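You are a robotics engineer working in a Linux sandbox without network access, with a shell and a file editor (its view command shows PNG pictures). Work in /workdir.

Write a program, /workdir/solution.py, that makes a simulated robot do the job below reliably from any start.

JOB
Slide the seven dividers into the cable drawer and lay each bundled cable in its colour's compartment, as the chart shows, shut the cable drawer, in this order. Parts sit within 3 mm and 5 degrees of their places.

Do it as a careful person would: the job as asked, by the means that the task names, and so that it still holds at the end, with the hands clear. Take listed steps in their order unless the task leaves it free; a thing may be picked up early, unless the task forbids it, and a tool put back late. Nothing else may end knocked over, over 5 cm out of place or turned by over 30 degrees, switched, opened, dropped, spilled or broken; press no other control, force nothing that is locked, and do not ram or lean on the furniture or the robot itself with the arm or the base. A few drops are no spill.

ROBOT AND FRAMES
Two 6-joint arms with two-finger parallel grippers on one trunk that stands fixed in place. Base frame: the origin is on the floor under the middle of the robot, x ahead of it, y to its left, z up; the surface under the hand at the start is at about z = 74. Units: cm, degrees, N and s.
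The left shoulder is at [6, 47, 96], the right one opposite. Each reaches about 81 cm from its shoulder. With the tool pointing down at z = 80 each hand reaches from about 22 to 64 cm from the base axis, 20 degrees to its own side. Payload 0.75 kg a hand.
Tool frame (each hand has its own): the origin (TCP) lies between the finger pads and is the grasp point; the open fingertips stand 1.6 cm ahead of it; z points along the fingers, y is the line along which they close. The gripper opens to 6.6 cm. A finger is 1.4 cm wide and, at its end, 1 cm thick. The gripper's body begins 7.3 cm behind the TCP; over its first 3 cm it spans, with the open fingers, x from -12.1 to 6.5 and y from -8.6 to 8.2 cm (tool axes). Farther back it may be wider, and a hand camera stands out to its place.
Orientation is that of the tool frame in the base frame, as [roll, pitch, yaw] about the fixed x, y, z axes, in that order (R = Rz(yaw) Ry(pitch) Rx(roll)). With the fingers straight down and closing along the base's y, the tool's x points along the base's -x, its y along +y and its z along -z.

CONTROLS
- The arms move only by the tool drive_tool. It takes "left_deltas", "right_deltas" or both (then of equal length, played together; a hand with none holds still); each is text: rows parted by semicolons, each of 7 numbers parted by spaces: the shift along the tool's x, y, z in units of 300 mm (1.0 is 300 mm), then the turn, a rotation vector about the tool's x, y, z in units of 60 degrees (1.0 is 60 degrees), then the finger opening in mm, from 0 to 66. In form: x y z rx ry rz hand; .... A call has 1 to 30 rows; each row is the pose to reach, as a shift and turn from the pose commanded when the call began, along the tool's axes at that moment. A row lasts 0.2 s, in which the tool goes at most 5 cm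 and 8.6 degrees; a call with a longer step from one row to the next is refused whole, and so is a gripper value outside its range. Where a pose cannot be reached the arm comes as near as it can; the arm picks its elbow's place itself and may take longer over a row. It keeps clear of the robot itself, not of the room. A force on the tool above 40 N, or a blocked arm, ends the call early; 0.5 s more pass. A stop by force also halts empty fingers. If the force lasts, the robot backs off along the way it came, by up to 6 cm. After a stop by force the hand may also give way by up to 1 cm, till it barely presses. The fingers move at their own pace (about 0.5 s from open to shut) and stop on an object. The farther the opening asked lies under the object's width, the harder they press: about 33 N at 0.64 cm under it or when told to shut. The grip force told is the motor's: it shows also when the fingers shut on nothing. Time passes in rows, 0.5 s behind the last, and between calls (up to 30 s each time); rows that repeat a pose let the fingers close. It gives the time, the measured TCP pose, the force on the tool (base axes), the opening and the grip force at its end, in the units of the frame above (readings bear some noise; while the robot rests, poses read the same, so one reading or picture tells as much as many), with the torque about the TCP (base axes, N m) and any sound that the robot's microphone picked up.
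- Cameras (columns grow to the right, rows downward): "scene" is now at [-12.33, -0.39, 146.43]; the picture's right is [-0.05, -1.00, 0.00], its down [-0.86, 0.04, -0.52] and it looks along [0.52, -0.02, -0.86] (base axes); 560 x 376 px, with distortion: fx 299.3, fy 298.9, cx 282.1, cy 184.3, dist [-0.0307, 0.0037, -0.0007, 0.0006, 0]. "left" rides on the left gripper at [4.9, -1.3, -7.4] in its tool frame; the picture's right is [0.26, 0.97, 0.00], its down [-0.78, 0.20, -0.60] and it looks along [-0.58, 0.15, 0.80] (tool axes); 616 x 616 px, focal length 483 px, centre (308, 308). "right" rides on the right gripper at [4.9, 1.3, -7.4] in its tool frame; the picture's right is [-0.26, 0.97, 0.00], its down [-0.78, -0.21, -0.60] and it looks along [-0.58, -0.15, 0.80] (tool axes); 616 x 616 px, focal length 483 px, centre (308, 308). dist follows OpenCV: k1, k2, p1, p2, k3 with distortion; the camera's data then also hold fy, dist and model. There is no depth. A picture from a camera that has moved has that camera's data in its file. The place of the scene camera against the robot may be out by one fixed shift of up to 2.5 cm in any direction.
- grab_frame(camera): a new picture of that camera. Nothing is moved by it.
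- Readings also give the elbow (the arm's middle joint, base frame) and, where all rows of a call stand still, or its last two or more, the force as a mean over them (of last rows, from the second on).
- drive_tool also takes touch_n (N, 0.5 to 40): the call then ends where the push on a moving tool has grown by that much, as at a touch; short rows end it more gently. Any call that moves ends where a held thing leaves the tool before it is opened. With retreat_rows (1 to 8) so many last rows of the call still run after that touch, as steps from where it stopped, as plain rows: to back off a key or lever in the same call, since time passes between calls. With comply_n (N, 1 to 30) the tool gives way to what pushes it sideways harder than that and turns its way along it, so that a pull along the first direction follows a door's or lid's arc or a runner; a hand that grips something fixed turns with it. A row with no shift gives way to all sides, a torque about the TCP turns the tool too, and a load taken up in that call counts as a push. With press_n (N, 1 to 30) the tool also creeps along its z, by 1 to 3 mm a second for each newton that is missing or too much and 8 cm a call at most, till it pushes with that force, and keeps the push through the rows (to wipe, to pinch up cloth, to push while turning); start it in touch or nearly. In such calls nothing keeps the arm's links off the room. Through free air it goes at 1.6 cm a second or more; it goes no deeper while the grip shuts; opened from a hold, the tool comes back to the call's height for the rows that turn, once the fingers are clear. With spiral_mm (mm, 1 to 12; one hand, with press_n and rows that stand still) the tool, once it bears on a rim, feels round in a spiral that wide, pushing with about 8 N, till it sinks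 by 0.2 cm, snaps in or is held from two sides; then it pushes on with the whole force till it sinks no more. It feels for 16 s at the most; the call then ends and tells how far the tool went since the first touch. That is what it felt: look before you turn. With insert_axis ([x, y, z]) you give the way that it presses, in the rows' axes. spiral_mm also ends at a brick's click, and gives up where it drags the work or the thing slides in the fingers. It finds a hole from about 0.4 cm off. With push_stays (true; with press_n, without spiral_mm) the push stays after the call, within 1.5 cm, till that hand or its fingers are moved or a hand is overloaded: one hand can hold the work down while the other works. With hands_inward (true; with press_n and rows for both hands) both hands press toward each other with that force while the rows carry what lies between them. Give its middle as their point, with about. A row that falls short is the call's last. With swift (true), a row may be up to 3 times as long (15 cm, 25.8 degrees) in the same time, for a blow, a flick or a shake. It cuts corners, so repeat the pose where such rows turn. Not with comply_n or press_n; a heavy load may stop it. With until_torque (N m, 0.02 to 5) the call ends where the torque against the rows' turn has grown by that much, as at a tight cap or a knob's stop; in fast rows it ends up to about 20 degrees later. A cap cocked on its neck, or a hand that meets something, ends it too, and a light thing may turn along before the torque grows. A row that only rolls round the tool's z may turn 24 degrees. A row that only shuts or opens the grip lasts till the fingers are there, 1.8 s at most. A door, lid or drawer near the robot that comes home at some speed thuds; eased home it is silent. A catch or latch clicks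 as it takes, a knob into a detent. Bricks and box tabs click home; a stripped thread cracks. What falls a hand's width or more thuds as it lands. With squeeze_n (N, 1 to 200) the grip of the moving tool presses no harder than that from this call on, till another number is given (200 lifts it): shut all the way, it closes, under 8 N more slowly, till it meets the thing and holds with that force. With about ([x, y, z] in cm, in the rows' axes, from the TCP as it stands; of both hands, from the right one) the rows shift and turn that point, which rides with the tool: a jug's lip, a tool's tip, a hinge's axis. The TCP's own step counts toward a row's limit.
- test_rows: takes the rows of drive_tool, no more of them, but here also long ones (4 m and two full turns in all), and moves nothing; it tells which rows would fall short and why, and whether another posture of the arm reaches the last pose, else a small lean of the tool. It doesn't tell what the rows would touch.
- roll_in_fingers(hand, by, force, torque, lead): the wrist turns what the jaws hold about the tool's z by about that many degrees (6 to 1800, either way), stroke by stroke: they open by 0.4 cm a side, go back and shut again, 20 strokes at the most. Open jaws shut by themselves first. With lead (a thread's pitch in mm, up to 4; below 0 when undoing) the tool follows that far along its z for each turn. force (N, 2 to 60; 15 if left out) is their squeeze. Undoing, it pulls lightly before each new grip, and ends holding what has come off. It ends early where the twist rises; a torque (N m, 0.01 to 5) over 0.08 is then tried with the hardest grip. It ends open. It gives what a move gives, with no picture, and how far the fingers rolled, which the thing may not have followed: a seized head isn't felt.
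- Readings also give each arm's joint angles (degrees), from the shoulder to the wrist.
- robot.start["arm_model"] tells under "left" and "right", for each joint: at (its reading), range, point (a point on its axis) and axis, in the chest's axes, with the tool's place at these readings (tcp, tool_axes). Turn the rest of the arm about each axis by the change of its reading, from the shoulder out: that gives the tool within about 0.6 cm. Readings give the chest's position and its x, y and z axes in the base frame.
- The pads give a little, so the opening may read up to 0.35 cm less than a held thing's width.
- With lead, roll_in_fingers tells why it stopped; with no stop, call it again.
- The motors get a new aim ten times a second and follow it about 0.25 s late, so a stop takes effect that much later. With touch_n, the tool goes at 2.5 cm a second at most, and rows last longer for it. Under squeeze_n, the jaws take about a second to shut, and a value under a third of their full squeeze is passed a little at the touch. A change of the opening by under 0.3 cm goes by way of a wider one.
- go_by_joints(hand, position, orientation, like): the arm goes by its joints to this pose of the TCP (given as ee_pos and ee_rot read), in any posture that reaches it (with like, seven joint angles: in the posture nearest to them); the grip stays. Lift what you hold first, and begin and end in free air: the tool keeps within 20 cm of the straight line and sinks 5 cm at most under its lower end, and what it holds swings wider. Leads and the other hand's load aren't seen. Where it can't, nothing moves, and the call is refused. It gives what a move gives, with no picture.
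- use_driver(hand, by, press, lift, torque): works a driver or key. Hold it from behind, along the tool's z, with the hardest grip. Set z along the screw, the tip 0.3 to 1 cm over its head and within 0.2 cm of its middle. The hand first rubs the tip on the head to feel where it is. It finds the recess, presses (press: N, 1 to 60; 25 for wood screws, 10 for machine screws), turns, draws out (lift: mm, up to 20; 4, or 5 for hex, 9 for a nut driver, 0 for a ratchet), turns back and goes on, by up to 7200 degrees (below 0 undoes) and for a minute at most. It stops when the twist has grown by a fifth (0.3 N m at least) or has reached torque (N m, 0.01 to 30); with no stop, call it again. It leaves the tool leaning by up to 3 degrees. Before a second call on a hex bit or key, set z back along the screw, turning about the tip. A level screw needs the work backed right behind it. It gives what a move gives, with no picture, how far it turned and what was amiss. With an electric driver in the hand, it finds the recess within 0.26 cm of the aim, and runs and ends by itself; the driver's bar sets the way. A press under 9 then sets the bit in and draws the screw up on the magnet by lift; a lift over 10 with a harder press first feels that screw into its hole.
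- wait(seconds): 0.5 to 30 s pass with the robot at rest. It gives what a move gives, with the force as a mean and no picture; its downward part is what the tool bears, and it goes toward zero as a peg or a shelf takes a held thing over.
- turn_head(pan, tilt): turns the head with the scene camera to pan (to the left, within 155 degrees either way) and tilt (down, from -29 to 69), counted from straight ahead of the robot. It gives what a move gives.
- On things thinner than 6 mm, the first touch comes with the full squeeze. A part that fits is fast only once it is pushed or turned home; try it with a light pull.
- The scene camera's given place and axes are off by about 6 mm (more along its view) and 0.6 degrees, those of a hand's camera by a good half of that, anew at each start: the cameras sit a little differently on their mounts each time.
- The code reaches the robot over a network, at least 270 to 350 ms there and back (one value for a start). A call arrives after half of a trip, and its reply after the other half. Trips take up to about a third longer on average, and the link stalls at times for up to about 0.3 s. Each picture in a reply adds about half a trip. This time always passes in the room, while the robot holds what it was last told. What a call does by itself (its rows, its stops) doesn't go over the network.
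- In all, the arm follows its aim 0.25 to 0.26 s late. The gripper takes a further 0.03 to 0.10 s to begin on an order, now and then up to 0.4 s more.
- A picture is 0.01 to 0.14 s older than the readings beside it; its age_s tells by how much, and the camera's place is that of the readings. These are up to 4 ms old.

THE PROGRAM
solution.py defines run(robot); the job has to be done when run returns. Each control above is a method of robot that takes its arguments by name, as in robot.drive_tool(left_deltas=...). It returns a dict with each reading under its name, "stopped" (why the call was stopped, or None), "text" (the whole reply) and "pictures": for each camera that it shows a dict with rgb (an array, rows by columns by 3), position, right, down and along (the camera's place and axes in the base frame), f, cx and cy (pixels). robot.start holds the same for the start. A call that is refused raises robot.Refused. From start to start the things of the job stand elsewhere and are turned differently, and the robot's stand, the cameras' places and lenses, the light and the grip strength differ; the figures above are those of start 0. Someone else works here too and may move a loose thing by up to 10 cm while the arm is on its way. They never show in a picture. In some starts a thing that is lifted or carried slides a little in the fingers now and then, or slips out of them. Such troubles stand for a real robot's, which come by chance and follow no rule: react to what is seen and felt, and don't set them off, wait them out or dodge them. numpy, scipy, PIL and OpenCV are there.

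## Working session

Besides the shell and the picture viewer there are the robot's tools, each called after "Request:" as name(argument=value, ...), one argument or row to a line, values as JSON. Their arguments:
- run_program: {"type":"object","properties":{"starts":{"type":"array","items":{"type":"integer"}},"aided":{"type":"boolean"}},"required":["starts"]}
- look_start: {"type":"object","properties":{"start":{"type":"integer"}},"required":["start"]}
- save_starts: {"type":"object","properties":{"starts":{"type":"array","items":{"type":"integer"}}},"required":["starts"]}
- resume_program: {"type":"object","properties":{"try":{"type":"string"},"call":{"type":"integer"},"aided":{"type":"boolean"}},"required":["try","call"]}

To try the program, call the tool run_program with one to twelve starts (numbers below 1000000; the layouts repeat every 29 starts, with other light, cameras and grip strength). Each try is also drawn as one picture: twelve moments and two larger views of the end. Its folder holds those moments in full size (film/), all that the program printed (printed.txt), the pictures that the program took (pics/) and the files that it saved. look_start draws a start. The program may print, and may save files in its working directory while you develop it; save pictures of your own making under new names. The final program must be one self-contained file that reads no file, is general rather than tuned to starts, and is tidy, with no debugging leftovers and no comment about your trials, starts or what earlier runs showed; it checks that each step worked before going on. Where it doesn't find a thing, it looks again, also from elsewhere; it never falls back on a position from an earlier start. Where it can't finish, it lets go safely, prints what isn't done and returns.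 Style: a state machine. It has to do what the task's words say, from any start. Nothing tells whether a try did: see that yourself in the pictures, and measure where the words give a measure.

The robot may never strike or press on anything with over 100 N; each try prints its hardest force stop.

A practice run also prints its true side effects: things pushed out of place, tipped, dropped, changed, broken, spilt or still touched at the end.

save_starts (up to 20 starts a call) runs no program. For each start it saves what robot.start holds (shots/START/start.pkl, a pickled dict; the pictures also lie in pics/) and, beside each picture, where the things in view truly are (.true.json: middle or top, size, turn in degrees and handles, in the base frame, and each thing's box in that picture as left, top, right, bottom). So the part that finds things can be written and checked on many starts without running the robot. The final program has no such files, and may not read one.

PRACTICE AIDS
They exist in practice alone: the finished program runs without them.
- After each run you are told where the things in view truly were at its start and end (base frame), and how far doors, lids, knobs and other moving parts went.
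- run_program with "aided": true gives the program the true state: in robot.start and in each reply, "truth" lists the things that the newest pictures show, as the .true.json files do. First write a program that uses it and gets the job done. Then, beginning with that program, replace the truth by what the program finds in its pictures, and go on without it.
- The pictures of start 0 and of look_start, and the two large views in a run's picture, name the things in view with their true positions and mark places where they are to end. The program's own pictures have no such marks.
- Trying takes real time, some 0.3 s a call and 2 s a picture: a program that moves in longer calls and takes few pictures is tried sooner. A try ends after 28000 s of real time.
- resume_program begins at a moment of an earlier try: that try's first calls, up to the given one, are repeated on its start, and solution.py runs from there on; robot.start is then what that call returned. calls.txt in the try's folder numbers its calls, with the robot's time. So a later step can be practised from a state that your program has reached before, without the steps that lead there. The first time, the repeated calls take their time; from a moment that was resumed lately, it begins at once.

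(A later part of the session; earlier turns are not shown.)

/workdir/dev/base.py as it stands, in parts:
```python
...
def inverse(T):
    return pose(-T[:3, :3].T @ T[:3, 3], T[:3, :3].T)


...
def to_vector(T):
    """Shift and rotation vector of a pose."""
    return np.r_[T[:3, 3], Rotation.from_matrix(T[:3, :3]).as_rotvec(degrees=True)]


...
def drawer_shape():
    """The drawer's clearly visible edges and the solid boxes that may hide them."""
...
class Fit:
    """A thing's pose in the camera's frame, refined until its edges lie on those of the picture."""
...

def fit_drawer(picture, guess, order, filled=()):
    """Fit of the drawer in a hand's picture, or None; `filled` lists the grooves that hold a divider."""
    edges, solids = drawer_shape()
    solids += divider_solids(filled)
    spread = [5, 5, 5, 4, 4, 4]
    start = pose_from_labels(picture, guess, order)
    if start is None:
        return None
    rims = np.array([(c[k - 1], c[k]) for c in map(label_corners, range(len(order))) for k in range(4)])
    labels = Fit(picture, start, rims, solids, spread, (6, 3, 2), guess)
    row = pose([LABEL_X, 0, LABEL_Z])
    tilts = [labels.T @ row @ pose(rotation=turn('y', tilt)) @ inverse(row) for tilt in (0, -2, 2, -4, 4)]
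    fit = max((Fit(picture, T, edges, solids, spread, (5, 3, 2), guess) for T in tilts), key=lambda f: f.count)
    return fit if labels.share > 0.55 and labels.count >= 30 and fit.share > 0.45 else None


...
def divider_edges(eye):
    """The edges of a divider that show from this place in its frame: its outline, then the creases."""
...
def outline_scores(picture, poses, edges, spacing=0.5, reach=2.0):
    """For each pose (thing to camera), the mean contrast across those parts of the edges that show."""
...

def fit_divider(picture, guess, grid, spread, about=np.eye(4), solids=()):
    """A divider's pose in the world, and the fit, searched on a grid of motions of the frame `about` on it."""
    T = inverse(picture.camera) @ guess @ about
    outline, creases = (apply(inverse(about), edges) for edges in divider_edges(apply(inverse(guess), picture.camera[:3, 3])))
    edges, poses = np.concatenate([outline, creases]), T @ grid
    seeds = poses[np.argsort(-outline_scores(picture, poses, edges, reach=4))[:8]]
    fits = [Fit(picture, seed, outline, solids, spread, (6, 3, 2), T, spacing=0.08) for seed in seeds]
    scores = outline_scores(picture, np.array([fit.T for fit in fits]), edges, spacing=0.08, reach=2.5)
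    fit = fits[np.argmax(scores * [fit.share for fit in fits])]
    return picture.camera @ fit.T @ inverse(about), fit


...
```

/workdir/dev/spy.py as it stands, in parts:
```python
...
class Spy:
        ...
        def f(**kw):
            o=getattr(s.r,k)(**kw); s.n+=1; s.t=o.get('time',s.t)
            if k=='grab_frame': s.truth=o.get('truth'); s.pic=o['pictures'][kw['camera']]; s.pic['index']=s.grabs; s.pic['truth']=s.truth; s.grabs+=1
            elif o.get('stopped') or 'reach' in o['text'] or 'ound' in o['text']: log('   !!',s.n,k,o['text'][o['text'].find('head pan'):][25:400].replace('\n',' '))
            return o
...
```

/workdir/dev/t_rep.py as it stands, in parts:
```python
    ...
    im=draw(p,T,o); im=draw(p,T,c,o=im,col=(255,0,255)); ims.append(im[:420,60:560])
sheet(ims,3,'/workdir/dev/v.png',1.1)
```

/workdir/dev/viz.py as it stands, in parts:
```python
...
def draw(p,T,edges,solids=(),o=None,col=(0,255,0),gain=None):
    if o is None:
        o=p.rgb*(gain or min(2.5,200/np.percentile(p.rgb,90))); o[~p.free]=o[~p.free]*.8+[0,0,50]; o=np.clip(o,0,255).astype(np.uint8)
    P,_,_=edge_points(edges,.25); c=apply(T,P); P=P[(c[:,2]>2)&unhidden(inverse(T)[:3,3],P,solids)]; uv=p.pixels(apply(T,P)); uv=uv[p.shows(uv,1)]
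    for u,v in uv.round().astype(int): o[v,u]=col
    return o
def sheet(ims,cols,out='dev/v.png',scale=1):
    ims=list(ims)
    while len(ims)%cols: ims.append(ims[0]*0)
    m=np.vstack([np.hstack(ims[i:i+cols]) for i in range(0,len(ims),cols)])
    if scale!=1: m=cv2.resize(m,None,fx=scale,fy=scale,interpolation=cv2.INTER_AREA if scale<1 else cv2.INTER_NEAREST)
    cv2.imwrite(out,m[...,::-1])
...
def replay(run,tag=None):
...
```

```bash
cd /workdir/dev; cat > t1.py <<'EOF'
from viz import *
ims=[]
for run in ('017_start68','017_start73'):
  for t,a,k in replay(run,'fit_divider'):
    p=a[0]; G,f=fit_divider(*a,**k); T=inverse(p.camera)@G; o,c=divider_edges(inverse(T)[:3,3]); print(p.joints)
    im=draw(p,T,o); T0=inverse(p.camera)@a[1]; im=draw(p,T0,o,o=im,col=(255,0,255)); ims.append(im)
for run,idx in (('017_start33',(0,1,2)),('017_start68',(3,4,5))):
  for i,(t,a,k) in enumerate(replay(run,'fit_drawer')):
    if i in idx:
      p=a[0]; f=fit_drawer(*a,**k); e,s=drawer_shape(); print(run,i,p.joints,f.count,round(f.share,2),np.sqrt(np.diag(f.covariance))); ims.append(draw(p,f.T,e,s))
sheet(ims,4,'/workdir/dev/v.png',.7)
EOF
python t1.py
```

```text
[ 80.26  -0.01 134.08 -34.59  47.41 113.89]
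[ 82.83  17.01 107.81 -35.24  55.18 106.11]
017_start33 0 [-44.6   49.6   31.17   6.26  88.4  -33.71] 335 1.0 [0.01 0.   0.02 0.05 0.05 0.03]
017_start33 1 [-33.9   35.93  62.39  -9.35  60.87  24.16] 537 0.98 [0.   0.   0.01 0.02 0.04 0.02]
017_start33 2 [-57.92  53.57  48.19  35.24  52.59 -61.19] 262 0.95 [0.02 0.01 0.02 0.06 0.03 0.1 ]
017_start68 3 [42.16 23.67 76.34 -6.86 68.84 33.87] 290 0.98 [0.02 0.01 0.02 0.07 0.06 0.04]
017_start68 4 [ 28.67  18.75  90.8   13.07  50.49 -32.73] 563 0.98 [0.   0.   0.01 0.02 0.04 0.01]
017_start68 5 [ 57.12  44.4   57.79 -28.39  63.1   66.68] 288 1.0 [0.02 0.01 0.02 0.05 0.03 0.07]
```

View /workdir/dev/v.png

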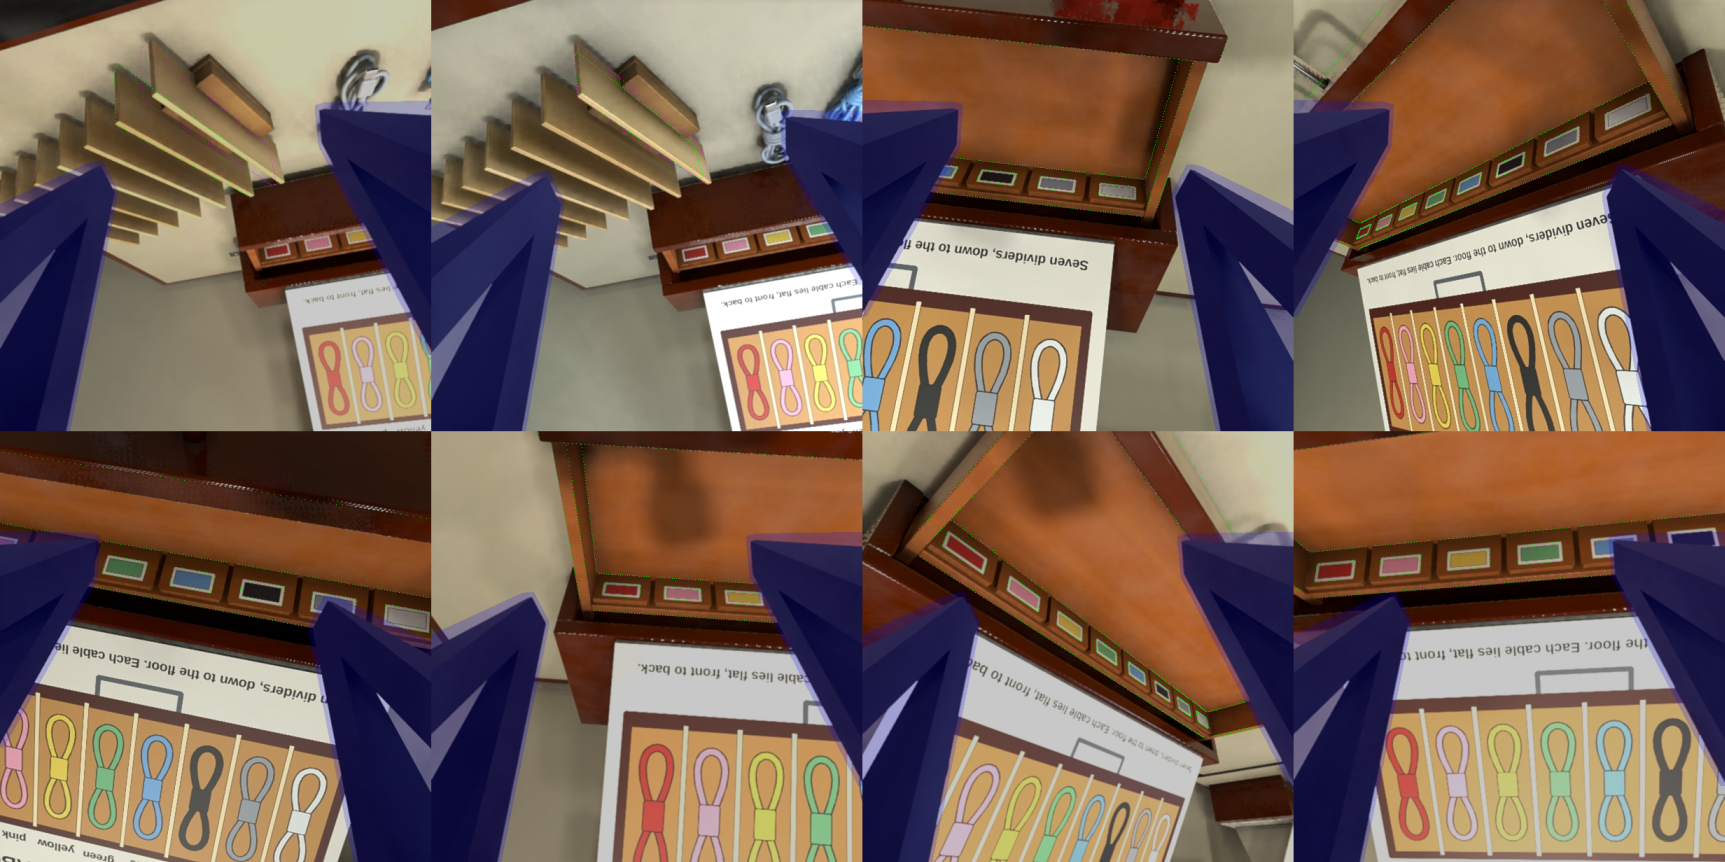

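```bash
cd /workdir/dev; cat > t1.py <<'EOF'
from viz import *
ims=[]
for run in ('017_start68','017_start73'):
  for t,a,k in replay(run,'fit_divider'):
    p=a[0]; G,f=fit_divider(*a,**k); T=inverse(p.camera)@G; o,c=divider_edges(inverse(T)[:3,3]); print(p.joints)
    im=draw(p,T,o,gain=1.2); T0=inverse(p.camera)@a[1]; im=draw(p,T0,o,o=im,col=(255,0,255)); ims.append(im[30:300,150:430])
    f0=Fit(p,T0,o,[],a[3],(6,3,2),spacing=.08); print(to_vector(inverse(T0)@f0.T),f0.count,f0.share,f.count,f.share,outline_scores(p,np.array([T,T0,f0.T]),np.concatenate([o,c]),.08,2.5))
sheet(ims,2,'/workdir/dev/v.png',3)
EOF
python t1.py
```

```text
[ 80.26  -0.01 134.08 -34.59  47.41 113.89]
[ 0.03 -0.11 -0.36 -0.43  0.46  0.15] 224 0.47257383966244726 384 0.810126582278481 [0.95 0.6  0.67]
[ 82.83  17.01 107.81 -35.24  55.18 106.11]
[-0.15  0.18  0.08 -0.53  0.18  0.03] 360 0.759493670886076 357 0.7531645569620253 [0.86 0.71 0.84]
```

View /workdir/dev/v.png

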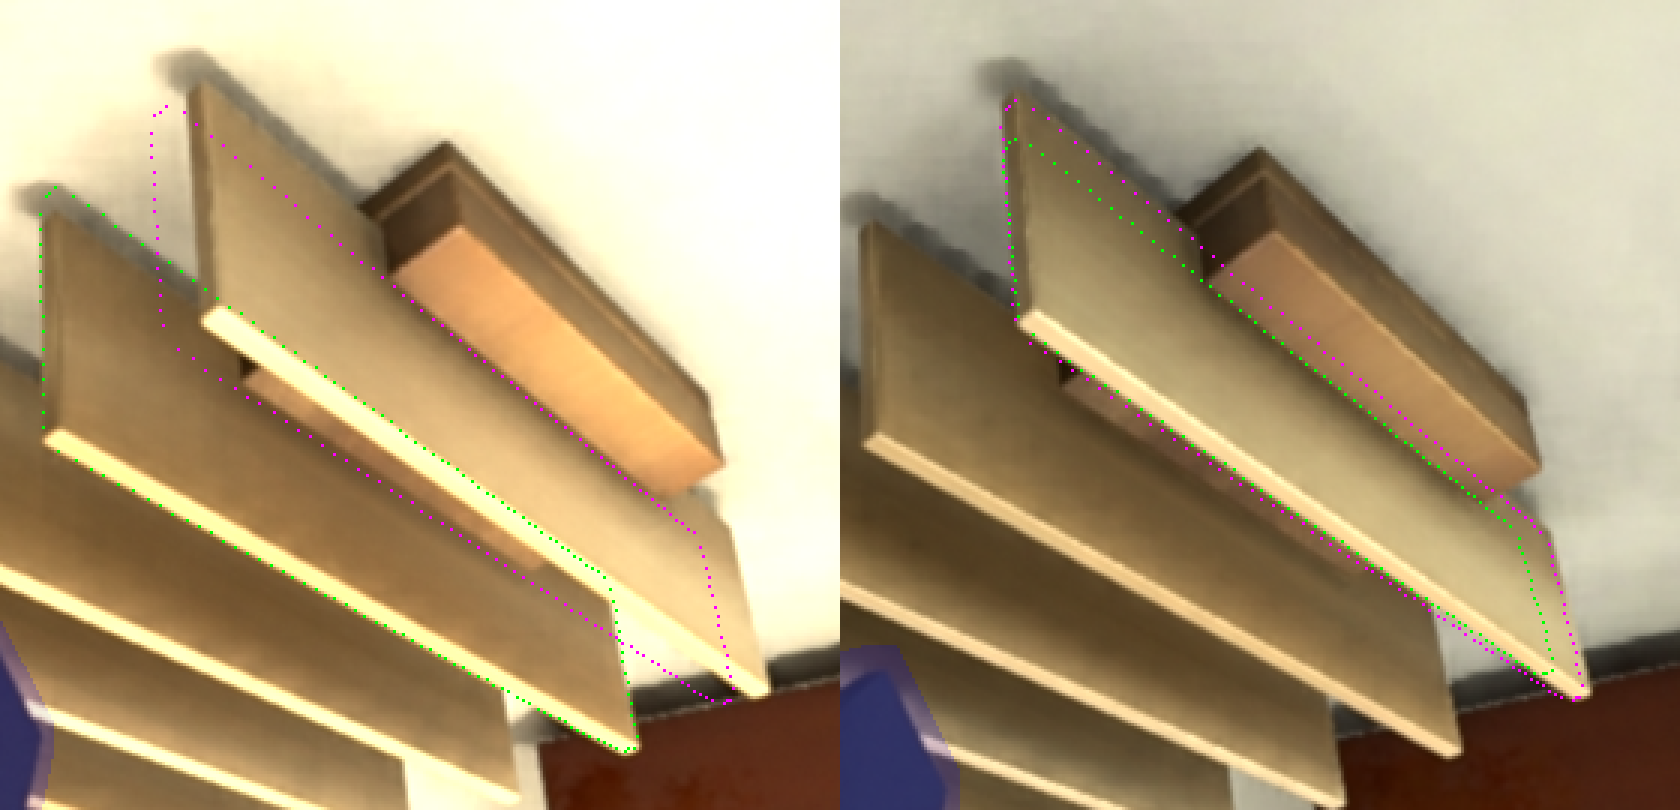

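```bash
cd /workdir/dev; cat t_cal.py; python t_cal.py 2>&1 | tail -40 | cut -c1-200
```

```text
import sys,pickle,time; sys.path.insert(0,'dev')
from viz import *
from scipy.optimize import least_squares
F=pickle.load(open('dev/fits.pkl','rb'))
def model(x,side,q):
    # x: 6 joint offsets, 3 base shift, 2 base tilt, sag shoulder, sag elbow, 3 wrist rot, 6 gain
    H=forward(side,q); w=H[:3,3]-14*H[:3,2]-SHOULDERS[side]; reach=np.hypot(w[0],w[1]); el=UPPER_ARM*np.sin(np.radians(q[1]+ELBOW_OFFSET))
    d=x[:6]+[0,x[11]*(reach-50)/25,x[12]*(reach-el-30)/25,0,0,0]+x[16:22]*(q-np.array([45,35,80,-35,55,60])*JOINT_SIGNS[side])/50
    S=pose(SHOULDERS[side])
    return S@from_vector(np.r_[x[6:9],x[9:11],0])@inverse(S)@forward(side,q+d)@from_vector(np.r_[0,0,0,x[13:16]])
for name,sig in (('offs',[3]*6+[1]*3+[1e-3]*2+[1e-3]*2+[1e-3]*3+[1e-3]*6),('offs+sag',[3]*6+[1]*3+[1e-3]*2+[2]*2+[1e-3]*3+[1e-3]*6),('offs+tilt',[3]*6+[1]*3+[3]*2+[1e-3]*2+[1]*3+[1e-3]*6),('all',[3]*6+[1]*3+[2]*2+[2]*2+[1]*3+[1]*6)):
  print(name)
  for s in(0,3,9,12):
    for side in('right','left'):
        fs=[f for f in F if f['s']==s and f['side']==side]
        def res(x,raw=False):
            out=[]
            for f in fs:
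                Ht=f['D']@inverse(f['T'])@inverse(f['M']); Hp=model(x,side,f['q'])
                out.append(np.r_[Ht[:3,3]-Hp[:3,3],Rotation.from_matrix(Ht[:3,:3]@Hp[:3,:3].T).as_rotvec(degrees=True)])
            return np.array(out) if raw else np.r_[(np.array(out)/[.1,.1,.1,.3,.3,.3]).ravel(),x/sig]
        r=least_squares(res,np.zeros(22),loss='soft_l1',x_scale=np.array(sig)); print(s,side[0],r.x[np.array(sig)>.01].round(1),'rms',np.sqrt((res(r.x,True)**2).mean(0)))
Traceback (most recent call last):
  File "/workdir/dev/t_cal.py", line 4, in <module>
    F=pickle.load(open('dev/fits.pkl','rb'))
                  ~~~~^^^^^^^^^^^^^^^^^^^^^
FileNotFoundError: [Errno 2] No such file or directory: 'dev/fits.pkl'
```

```bash
cd /workdir && ls -la . src dev && wc -l src/*.py dev/*.py
```

```text
.:
total 84
drwxr-xr-x  8 agent agent  4096 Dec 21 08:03 .
drwxr-xr-x 22 root  root   4096 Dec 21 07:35 ..
drwxr-xr-x  2 agent agent  4096 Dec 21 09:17 dev
drwxr-xr-x  2 agent agent  4096 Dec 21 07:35 pics
drwxr-xr-x 28 agent agent  4096 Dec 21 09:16 runs
drwxr-xr-x 31 agent agent  4096 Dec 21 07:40 shots
-rw-r--r--  1 agent agent 48513 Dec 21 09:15 solution.py
drwxr-xr-x  2 agent agent  4096 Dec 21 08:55 src
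drwxr-xr-x  3 agent agent  4096 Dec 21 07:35 start0

dev:
total 46904
drwxr-xr-x 2 agent agent     4096 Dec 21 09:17 .
drwxr-xr-x 8 agent agent     4096 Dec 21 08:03 ..
-rw-r--r-- 1 agent agent      675 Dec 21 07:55 P.pkl
-rw-r--r-- 1 agent agent     3767 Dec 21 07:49 ba0.py
-rw-r--r-- 1 agent agent     6818 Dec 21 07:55 ba1.py
-rw-r--r-- 1 agent agent     2913 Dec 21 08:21 ba2.py
-rw-r--r-- 1 agent agent    44288 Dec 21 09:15 base.py
-rw-r--r-- 1 agent agent   511453 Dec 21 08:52 c.png
-rw-r--r-- 1 agent agent      302 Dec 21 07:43 crop.py
-rw-r--r-- 1 agent agent     1866 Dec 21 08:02 fing.py
-rw-r--r-- 1 agent agent  3047809 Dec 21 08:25 fits.pkl
-rw-r--r-- 1 agent agent 26357303 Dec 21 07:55 ims.pkl
-rw-r--r-- 1 agent agent      572 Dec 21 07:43 k.py
-rw-r--r-- 1 agent agent     2393 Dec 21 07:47 lab.py
-rw-r--r-- 1 agent agent      619 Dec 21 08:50 lay.py
-rw-r--r-- 1 agent agent     2656 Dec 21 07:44 lib0.py
-rw-r--r-- 1 agent agent  1381505 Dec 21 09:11 m.png
-rw-r--r-- 1 agent agent  2671965 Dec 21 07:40 m0.png
-rw-r--r-- 1 agent agent  2553586 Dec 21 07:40 m12.png
-rw-r--r-- 1 agent agent  2570304 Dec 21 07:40 m18.png
-rw-r--r-- 1 agent agent      268 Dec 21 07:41 m2.py
-rw-r--r-- 1 agent agent  2189698 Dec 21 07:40 m24.png
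-rw-r--r-- 1 agent agent  2649168 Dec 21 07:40 m6.png
-rwxr-xr-x 1 agent agent       52 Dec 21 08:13 mk.sh
-rw-r--r-- 1 agent agent      589 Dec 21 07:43 mont.py
-rw-r--r-- 1 agent agent      720 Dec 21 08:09 plot.py
-rw-r--r-- 1 agent agent  2964233 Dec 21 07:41 r.png
-rw-r--r-- 1 agent agent     1061 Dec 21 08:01 reach.py
-rw-r--r-- 1 agent agent      996 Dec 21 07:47 rect.py
-rw-r--r-- 1 agent agent     2090 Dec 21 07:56 sc.py
-rw-r--r-- 1 agent agent     2311 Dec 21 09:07 spy.py
-rw-r--r-- 1 agent agent      427 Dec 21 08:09 st.py
-rw-r--r-- 1 agent agent     1020 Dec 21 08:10 st2.py
-rw-r--r-- 1 agent agent      928 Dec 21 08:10 st3.py
-rw-r--r-- 1 agent agent     1186 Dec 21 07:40 sum.py
-rw-r--r-- 1 agent agent     1392 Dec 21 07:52 sw.py
-rw-r--r-- 1 agent agent      570 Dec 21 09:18 t1.py
-rw-r--r-- 1 agent agent     1592 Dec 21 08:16 t_cal.py
-rw-r--r-- 1 agent agent     1788 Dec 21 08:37 t_div.py
-rw-r--r-- 1 agent agent     1214 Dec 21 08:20 t_dr.py
-rw-r--r-- 1 agent agent      940 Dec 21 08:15 t_fing.py
-rw-r--r-- 1 agent agent      281 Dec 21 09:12 t_fol.py
-rw-r--r-- 1 agent agent      688 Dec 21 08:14 t_lab.py
-rw-r--r-- 1 agent agent     1299 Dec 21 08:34 t_lag.py
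-rw-r--r-- 1 agent agent      493 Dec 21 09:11 t_rep.py
-rw-r--r-- 1 agent agent   900016 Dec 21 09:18 v.png
-rw-r--r-- 1 agent agent     2044 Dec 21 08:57 viz.py
-rw-r--r-- 1 agent agent     2419 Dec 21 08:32 x_data.py
-rw-r--r-- 1 agent agent     1914 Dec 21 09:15 x_data2.py
-rw-r--r-- 1 agent agent     3690 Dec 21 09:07 x_ins.py
-rw-r--r-- 1 agent agent     1558 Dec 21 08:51 x_probe.py
-rw-r--r-- 1 agent agent     1370 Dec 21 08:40 x_sing.py

src:
total 64
drwxr-xr-x 2 agent agent  4096 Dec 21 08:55 .
drwxr-xr-x 8 agent agent  4096 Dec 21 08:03 ..
-rw-r--r-- 1 agent agent  1847 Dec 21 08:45 a_head.py
-rw-r--r-- 1 agent agent  2064 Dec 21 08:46 b_kin.py
-rw-r--r-- 1 agent agent  3416 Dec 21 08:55 c_shapes.py
-rw-r--r-- 1 agent agent  2339 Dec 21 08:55 c_z_room.py
-rw-r--r-- 1 agent agent  7619 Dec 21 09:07 d_vision.py
-rw-r--r-- 1 agent agent  3577 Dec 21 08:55 e_drawer.py
-rw-r--r-- 1 agent agent  3294 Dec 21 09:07 f_divider.py
-rw-r--r-- 1 agent agent 12676 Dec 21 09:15 g_arm.py
-rw-r--r-- 1 agent agent  7456 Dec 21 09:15 h_dividers.py
    69 src/a_head.py
    46 src/b_kin.py
    77 src/c_shapes.py
    50 src/c_z_room.py
   138 src/d_vision.py
    69 src/e_drawer.py
    62 src/f_divider.py
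   252 src/g_arm.py
   141 src/h_dividers.py
    70 dev/ba0.py
   111 dev/ba1.py
    37 dev/ba2.py
   904 dev/base.py
     5 dev/crop.py
    32 dev/fing.py
     6 dev/k.py
    49 dev/lab.py
    12 dev/lay.py
    49 dev/lib0.py
     7 dev/m2.py
    10 dev/mont.py
    11 dev/plot.py
    21 dev/reach.py
    22 dev/rect.py
    33 dev/sc.py
    42 dev/spy.py
     8 dev/st.py
    17 dev/st2.py
    15 dev/st3.py
    19 dev/sum.py
    24 dev/sw.py
     8 dev/t1.py
    22 dev/t_cal.py
    22 dev/t_div.py
    19 dev/t_dr.py
    16 dev/t_fing.py
     6 dev/t_fol.py
    11 dev/t_lab.py
    18 dev/t_lag.py
     9 dev/t_rep.py
    32 dev/viz.py
    32 dev/x_data.py
    26 dev/x_data2.py
    45 dev/x_ins.py
    21 dev/x_probe.py
    17 dev/x_sing.py
  2712 total
```

```bash
cd /workdir && cat src/a_head.py src/b_kin.py src/c_shapes.py src/c_z_room.py
```

```text
"""Fit seven dividers into the cable drawer, sort eight cables into it and shut it.

Lengths are in cm and angles in degrees; poses are 4x4 matrices.  A hand's pose is that of the
point midway between its fingertips, with the tool's axes.
"""
import copy
import math

import cv2
import numpy as np
from scipy.optimize import least_squares, linear_sum_assignment
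from scipy.spatial.transform import Rotation


# ------------------------------------------------------------------ geometry

def turn(axis, angle):
    c, s = math.cos(math.radians(angle)), math.sin(math.radians(angle))
    return np.array({'x': [[1, 0, 0], [0, c, -s], [0, s, c]],
                     'y': [[c, 0, s], [0, 1, 0], [-s, 0, c]],
                     'z': [[c, -s, 0], [s, c, 0], [0, 0, 1]]}[axis])


def pose(position=(0, 0, 0), rotation=None):
    T = np.eye(4)
    T[:3, 3] = position
    if rotation is not None:
        T[:3, :3] = rotation
    return T


def inverse(T):
    return pose(-T[:3, :3].T @ T[:3, 3], T[:3, :3].T)


def apply(T, points):
    return np.asarray(points, float) @ T[:3, :3].T + T[:3, 3]


def to_vector(T):
    """Shift and rotation vector of a pose."""
    return np.r_[T[:3, 3], Rotation.from_matrix(T[:3, :3]).as_rotvec(degrees=True)]


def from_vector(v):
    return pose(v[:3], Rotation.from_rotvec(np.array(v[3:]), degrees=True).as_matrix())


def shifted(T, by):
    return pose(by) @ T


def blend(A, B, part):
    return A @ from_vector(part * to_vector(inverse(A) @ B))


def wrap(angle, period=360.0):
    return (angle + period / 2) % period - period / 2


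def heading(v):
    return math.degrees(math.atan2(v[1], v[0]))


def attitude(yaw=0.0, lean=0.0, roll=0.0):
    """Fingers down, then leant so that they point ahead, rolled to the left, and yawed."""
    return turn('z', yaw) @ turn('x', roll) @ turn('y', 180 - lean)


# ------------------------------------------------------------------ kinematics

UPPER_ARM, FOREARM, WRIST_TO_TCP, TCP_TO_TIP = 30.59, 30.0, 19.97, 1.6
ELBOW_OFFSET = 11.23
SHOULDERS = {'left': np.array([6.0, 47.0, 96.0]), 'right': np.array([6.0, -47.0, 96.0])}
JOINT_SIGNS = {'left': np.array([-1, 1, 1, -1, 1, -1]), 'right': np.ones(6)}
JOINT_LOW = np.array([-172, -100, 14, -172, -102, -172])
JOINT_HIGH = np.array([172, 68.5, 175, 172, 123, 172])


def elbow_and_wrist(side, q):
    waist = turn('z', q[0])
    elbow = SHOULDERS[side] + UPPER_ARM * waist @ turn('y', q[1] + ELBOW_OFFSET)[:, 2]
    return elbow, elbow + FOREARM * waist @ turn('y', q[1] + q[2])[:, 2]


def forward(side, q):
    """The fingertips' pose at these joint angles."""
    R = turn('z', q[0]) @ turn('y', q[1] + q[2]) @ turn('z', q[3]) @ turn('y', q[4]) @ turn('z', q[5])
    return pose(elbow_and_wrist(side, q)[1] + (WRIST_TO_TCP + TCP_TO_TIP) * R[:, 2], R)


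def postures(side, T):
    """The joint angles that give this pose, one set for each way of bending the wrist; none if it is too far."""
    w = T[:3, 3] - (WRIST_TO_TCP + TCP_TO_TIP) * T[:3, 2] - SHOULDERS[side]
    d = np.linalg.norm(w)
    if not 5 < d < UPPER_ARM + FOREARM:
        return []
    slope = np.degrees(np.arccos(w[2] / d))
    upper = slope - np.degrees(np.arccos((UPPER_ARM ** 2 + d * d - FOREARM ** 2) / (2 * UPPER_ARM * d)))
    fore = slope + np.degrees(np.arccos((FOREARM ** 2 + d * d - UPPER_ARM ** 2) / (2 * FOREARM * d)))
    M = (turn('z', heading(w)) @ turn('y', fore)).T @ T[:3, :3]
    arm = [heading(w), upper - ELBOW_OFFSET, fore - upper + ELBOW_OFFSET]
    roll, spin = heading(M[:, 2]), heading([-M[2, 0], M[2, 1]])
    bend = np.degrees(np.arccos(np.clip(M[2, 2], -1, 1)))
    return [np.array(arm + [roll, bend, spin]), np.array(arm + [wrap(roll + 180), -bend, wrap(spin + 180)])]


def in_range(q):
    return (q > JOINT_LOW).all() and (q < JOINT_HIGH).all()


def nearest_posture(side, T, like):
    return min(postures(side, T), key=lambda q: np.abs(q - like).sum(), default=None)


# ------------------------------------------------------------------ shapes of the things

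COLOURS = ('white', 'grey', 'black', 'blue', 'green', 'yellow', 'pink', 'red')
TABLE_Z = 74.0

# The drawer's frame: origin in the middle of its floor, x towards its back.
FLOOR_Z = 75.8
PITCH = 6.0
HALF_INSIDE, BLOCK_X, BLOCK_TOP, WALL_TOP, GROOVE = 7.53, 7.0, 3.6, 4.0, 0.46
PANEL_X, PANEL_Y, PANEL_FOOT, PANEL_TOP = -9.09, 24.96, -0.78, 5.42
SIDE_IN, SIDE_OUT, BACK_OUT = 23.81, 24.78, 8.27
CABINET_X, CABINET_Y, CABINET_OPENING, CABINET_TOP = 7.95, 26.75, 5.8, 7.35
LABEL_WIDTH, LABEL_HEIGHT, LABEL_X, LABEL_Z = 3.63, 1.83, 6.95, 2.235

# A divider's frame: origin in its middle, x along it, z up.
DIVIDER = np.array([14.9, 0.4, 4.0])


def compartment_y(index):
    return (3.5 - index) * PITCH


def groove_y(index):
    return (3 - index) * PITCH


def box(x0, x1, y0, y1, z0, z1):
    return np.sort([[x0, y0, z0], [x1, y1, z1]], axis=0)


def divider_solids(grooves):
    return [box(-HALF_INSIDE, HALF_INSIDE, groove_y(k) - 0.25, groove_y(k) + 0.25, 0, DIVIDER[2]) for k in grooves]


def label_corners(index):
    corners = np.array([[0, 1, 1], [0, -1, 1], [0, -1, -1], [0, 1, -1]]) * [0, LABEL_WIDTH / 2, LABEL_HEIGHT / 2]
    return corners + [LABEL_X, compartment_y(index), LABEL_Z]


def drawer_shape():
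    """The drawer's clearly visible edges and the solid boxes that may hide them."""
    edges, solids = [], []
    for index in range(len(COLOURS)):
        corners = label_corners(index)
        edges += [(corners[k - 1], corners[k]) for k in range(4)]
        low, high = compartment_y(index) + np.array([-1, 1]) * (PITCH - GROOVE) / 2
        edges.append(([BLOCK_X, low, 0], [BLOCK_X, high, 0]))
        solids.append(box(BLOCK_X, HALF_INSIDE, low, high, 0, BLOCK_TOP))
    for s in (-1, 1):
        edges += [([-HALF_INSIDE, s * y, WALL_TOP], [BLOCK_X, s * y, WALL_TOP]) for y in (SIDE_IN, SIDE_OUT)]
        edges.append(([-BLOCK_X, s * SIDE_IN, 0], [BLOCK_X, s * SIDE_IN, 0]))
        edges.append(([PANEL_X, s * PANEL_Y, PANEL_TOP], [-HALF_INSIDE, s * PANEL_Y, PANEL_TOP]))
        solids.append(box(-HALF_INSIDE, BACK_OUT, s * SIDE_IN, s * SIDE_OUT, -0.5, WALL_TOP))
    for x, z in ((BACK_OUT, WALL_TOP), (-HALF_INSIDE, PANEL_TOP), (PANEL_X, PANEL_FOOT)):
        edges.append(([x, -SIDE_IN, z], [x, SIDE_IN, z]))
    solids.append(box(PANEL_X, -HALF_INSIDE, -PANEL_Y, PANEL_Y, PANEL_FOOT, PANEL_TOP))
    solids.append(box(-HALF_INSIDE, BACK_OUT, -SIDE_IN, SIDE_IN, -0.5, 0))
    solids.append(box(CABINET_X, CABINET_X + 18, -CABINET_Y, CABINET_Y, CABINET_OPENING, CABINET_TOP))
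    return np.array(edges, float), solids


HANDLE = box(-13.1, PANEL_X, -6.5, 6.5, 3.0, 4.2)
CABINET = box(CABINET_X, CABINET_X + 20, -CABINET_Y, CABINET_Y, -2, CABINET_TOP)
CHART = box(CABINET_X + 1, CABINET_X + 20, -23, 23, 0, 42)


# The hand's frame: origin between the fingertips.  The finger on the +y side, at no opening:
FINGER = np.array([[0.52, 0, 0], [-0.52, 0, 0], [0.52, 0.25, 0], [-0.52, 0.25, 0], [1.7, 2.75, -6],
                   [1.9, 0.65, -6], [-2.7, 0.6, -6], [-2.7, 1.6, -6], [2.4, 2.9, -7.2], [2.4, 0.7, -7.2]])
FINGER_OUTLINE = np.array([[[0.515, 0, 0], [-0.515, 0, 0]], [[0.515, 0, 0], [0.909, 0.914, -2]],
                           [[-0.515, 0, 0], [-1.229, 0.198, -2]]])


def finger_points(points, side, gap):
    return (np.asarray(points, float) + [0, gap / 2, 0]) * [1, side, 1]


# ------------------------------------------------------------------ keeping clear

HAND_BODY = [box(-3.5, 3.5, -8.6, 8.6, -13, -8.9), box(3, 6.5, -3.5, 3.5, -13, -8.9),
             box(-12.1, -3, -3.5, 3.5, -16, -9.5), box(-3.5, 3.5, -3.5, 3.5, -24, -13)]
LINK_RADIUS = 4.0


def box_points(solid, spacing):
    """Points along the edges of a box."""
    axes = [np.linspace(low, high, 2 + int((high - low) / spacing)) for low, high in solid.T]
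    points = np.stack(np.meshgrid(*axes), -1).reshape(-1, 3)
    return points[((points == solid[0]) | (points == solid[1])).sum(1) >= 2]


def hand_points(gap):
    ridges = np.array([[FINGER[a], FINGER[b]] for a, b in ((0, 5), (1, 6), (2, 4), (3, 7))])
    finger = np.concatenate([ridges[:, 0] + part * (ridges[:, 1] - ridges[:, 0]) for part in np.arange(0, 1.5, 0.125)])
    return np.concatenate([finger_points(finger, side, gap) for side in (-1, 1)] + [BODY_POINTS])


BODY_POINTS = np.concatenate([box_points(solid, 2.5) for solid in HAND_BODY])


class Room:
    """What the arms keep clear of: named groups of boxes."""

    def __init__(self):
        self.groups = {}
        self.put('table', np.eye(4), [box(-100, 200, -200, 200, 0, TABLE_Z)])
        self.put('stand', np.eye(4), [box(-40, 17.9, -70, 70, 0, 83)] +
                 [box(-2, 13, y - 7, y + 7, 0, z + 2) for _, y, z in SHOULDERS.values()])

    def put(self, name, T, boxes):
        self.groups[name] = [(inverse(T @ pose(solid.mean(0))), (solid[1] - solid[0]) / 2) for solid in boxes]

    def remove(self, name):
        self.groups.pop(name, None)

    def clearance(self, points, ignore=()):
        """The least distance from the points (last but one axis) to anything; negative inside it."""
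        least = np.full(points.shape[:-2], 20.0)
        low, high = points.reshape(-1, 3).min(0), points.reshape(-1, 3).max(0)
        for frame, half in (solid for name, group in self.groups.items() if name not in ignore for solid in group):
            if (np.abs(apply(frame, (low + high) / 2)) - half - np.abs(frame[:3, :3]) @ (high - low) / 2).max() < 8:
                beyond = np.abs(apply(frame, points)) - half
                distance = np.sqrt(np.square(np.maximum(beyond, 0)).sum(-1)) + np.minimum(beyond.max(-1), 0)
                least = np.minimum(least, distance.min(-1))
        return least
```

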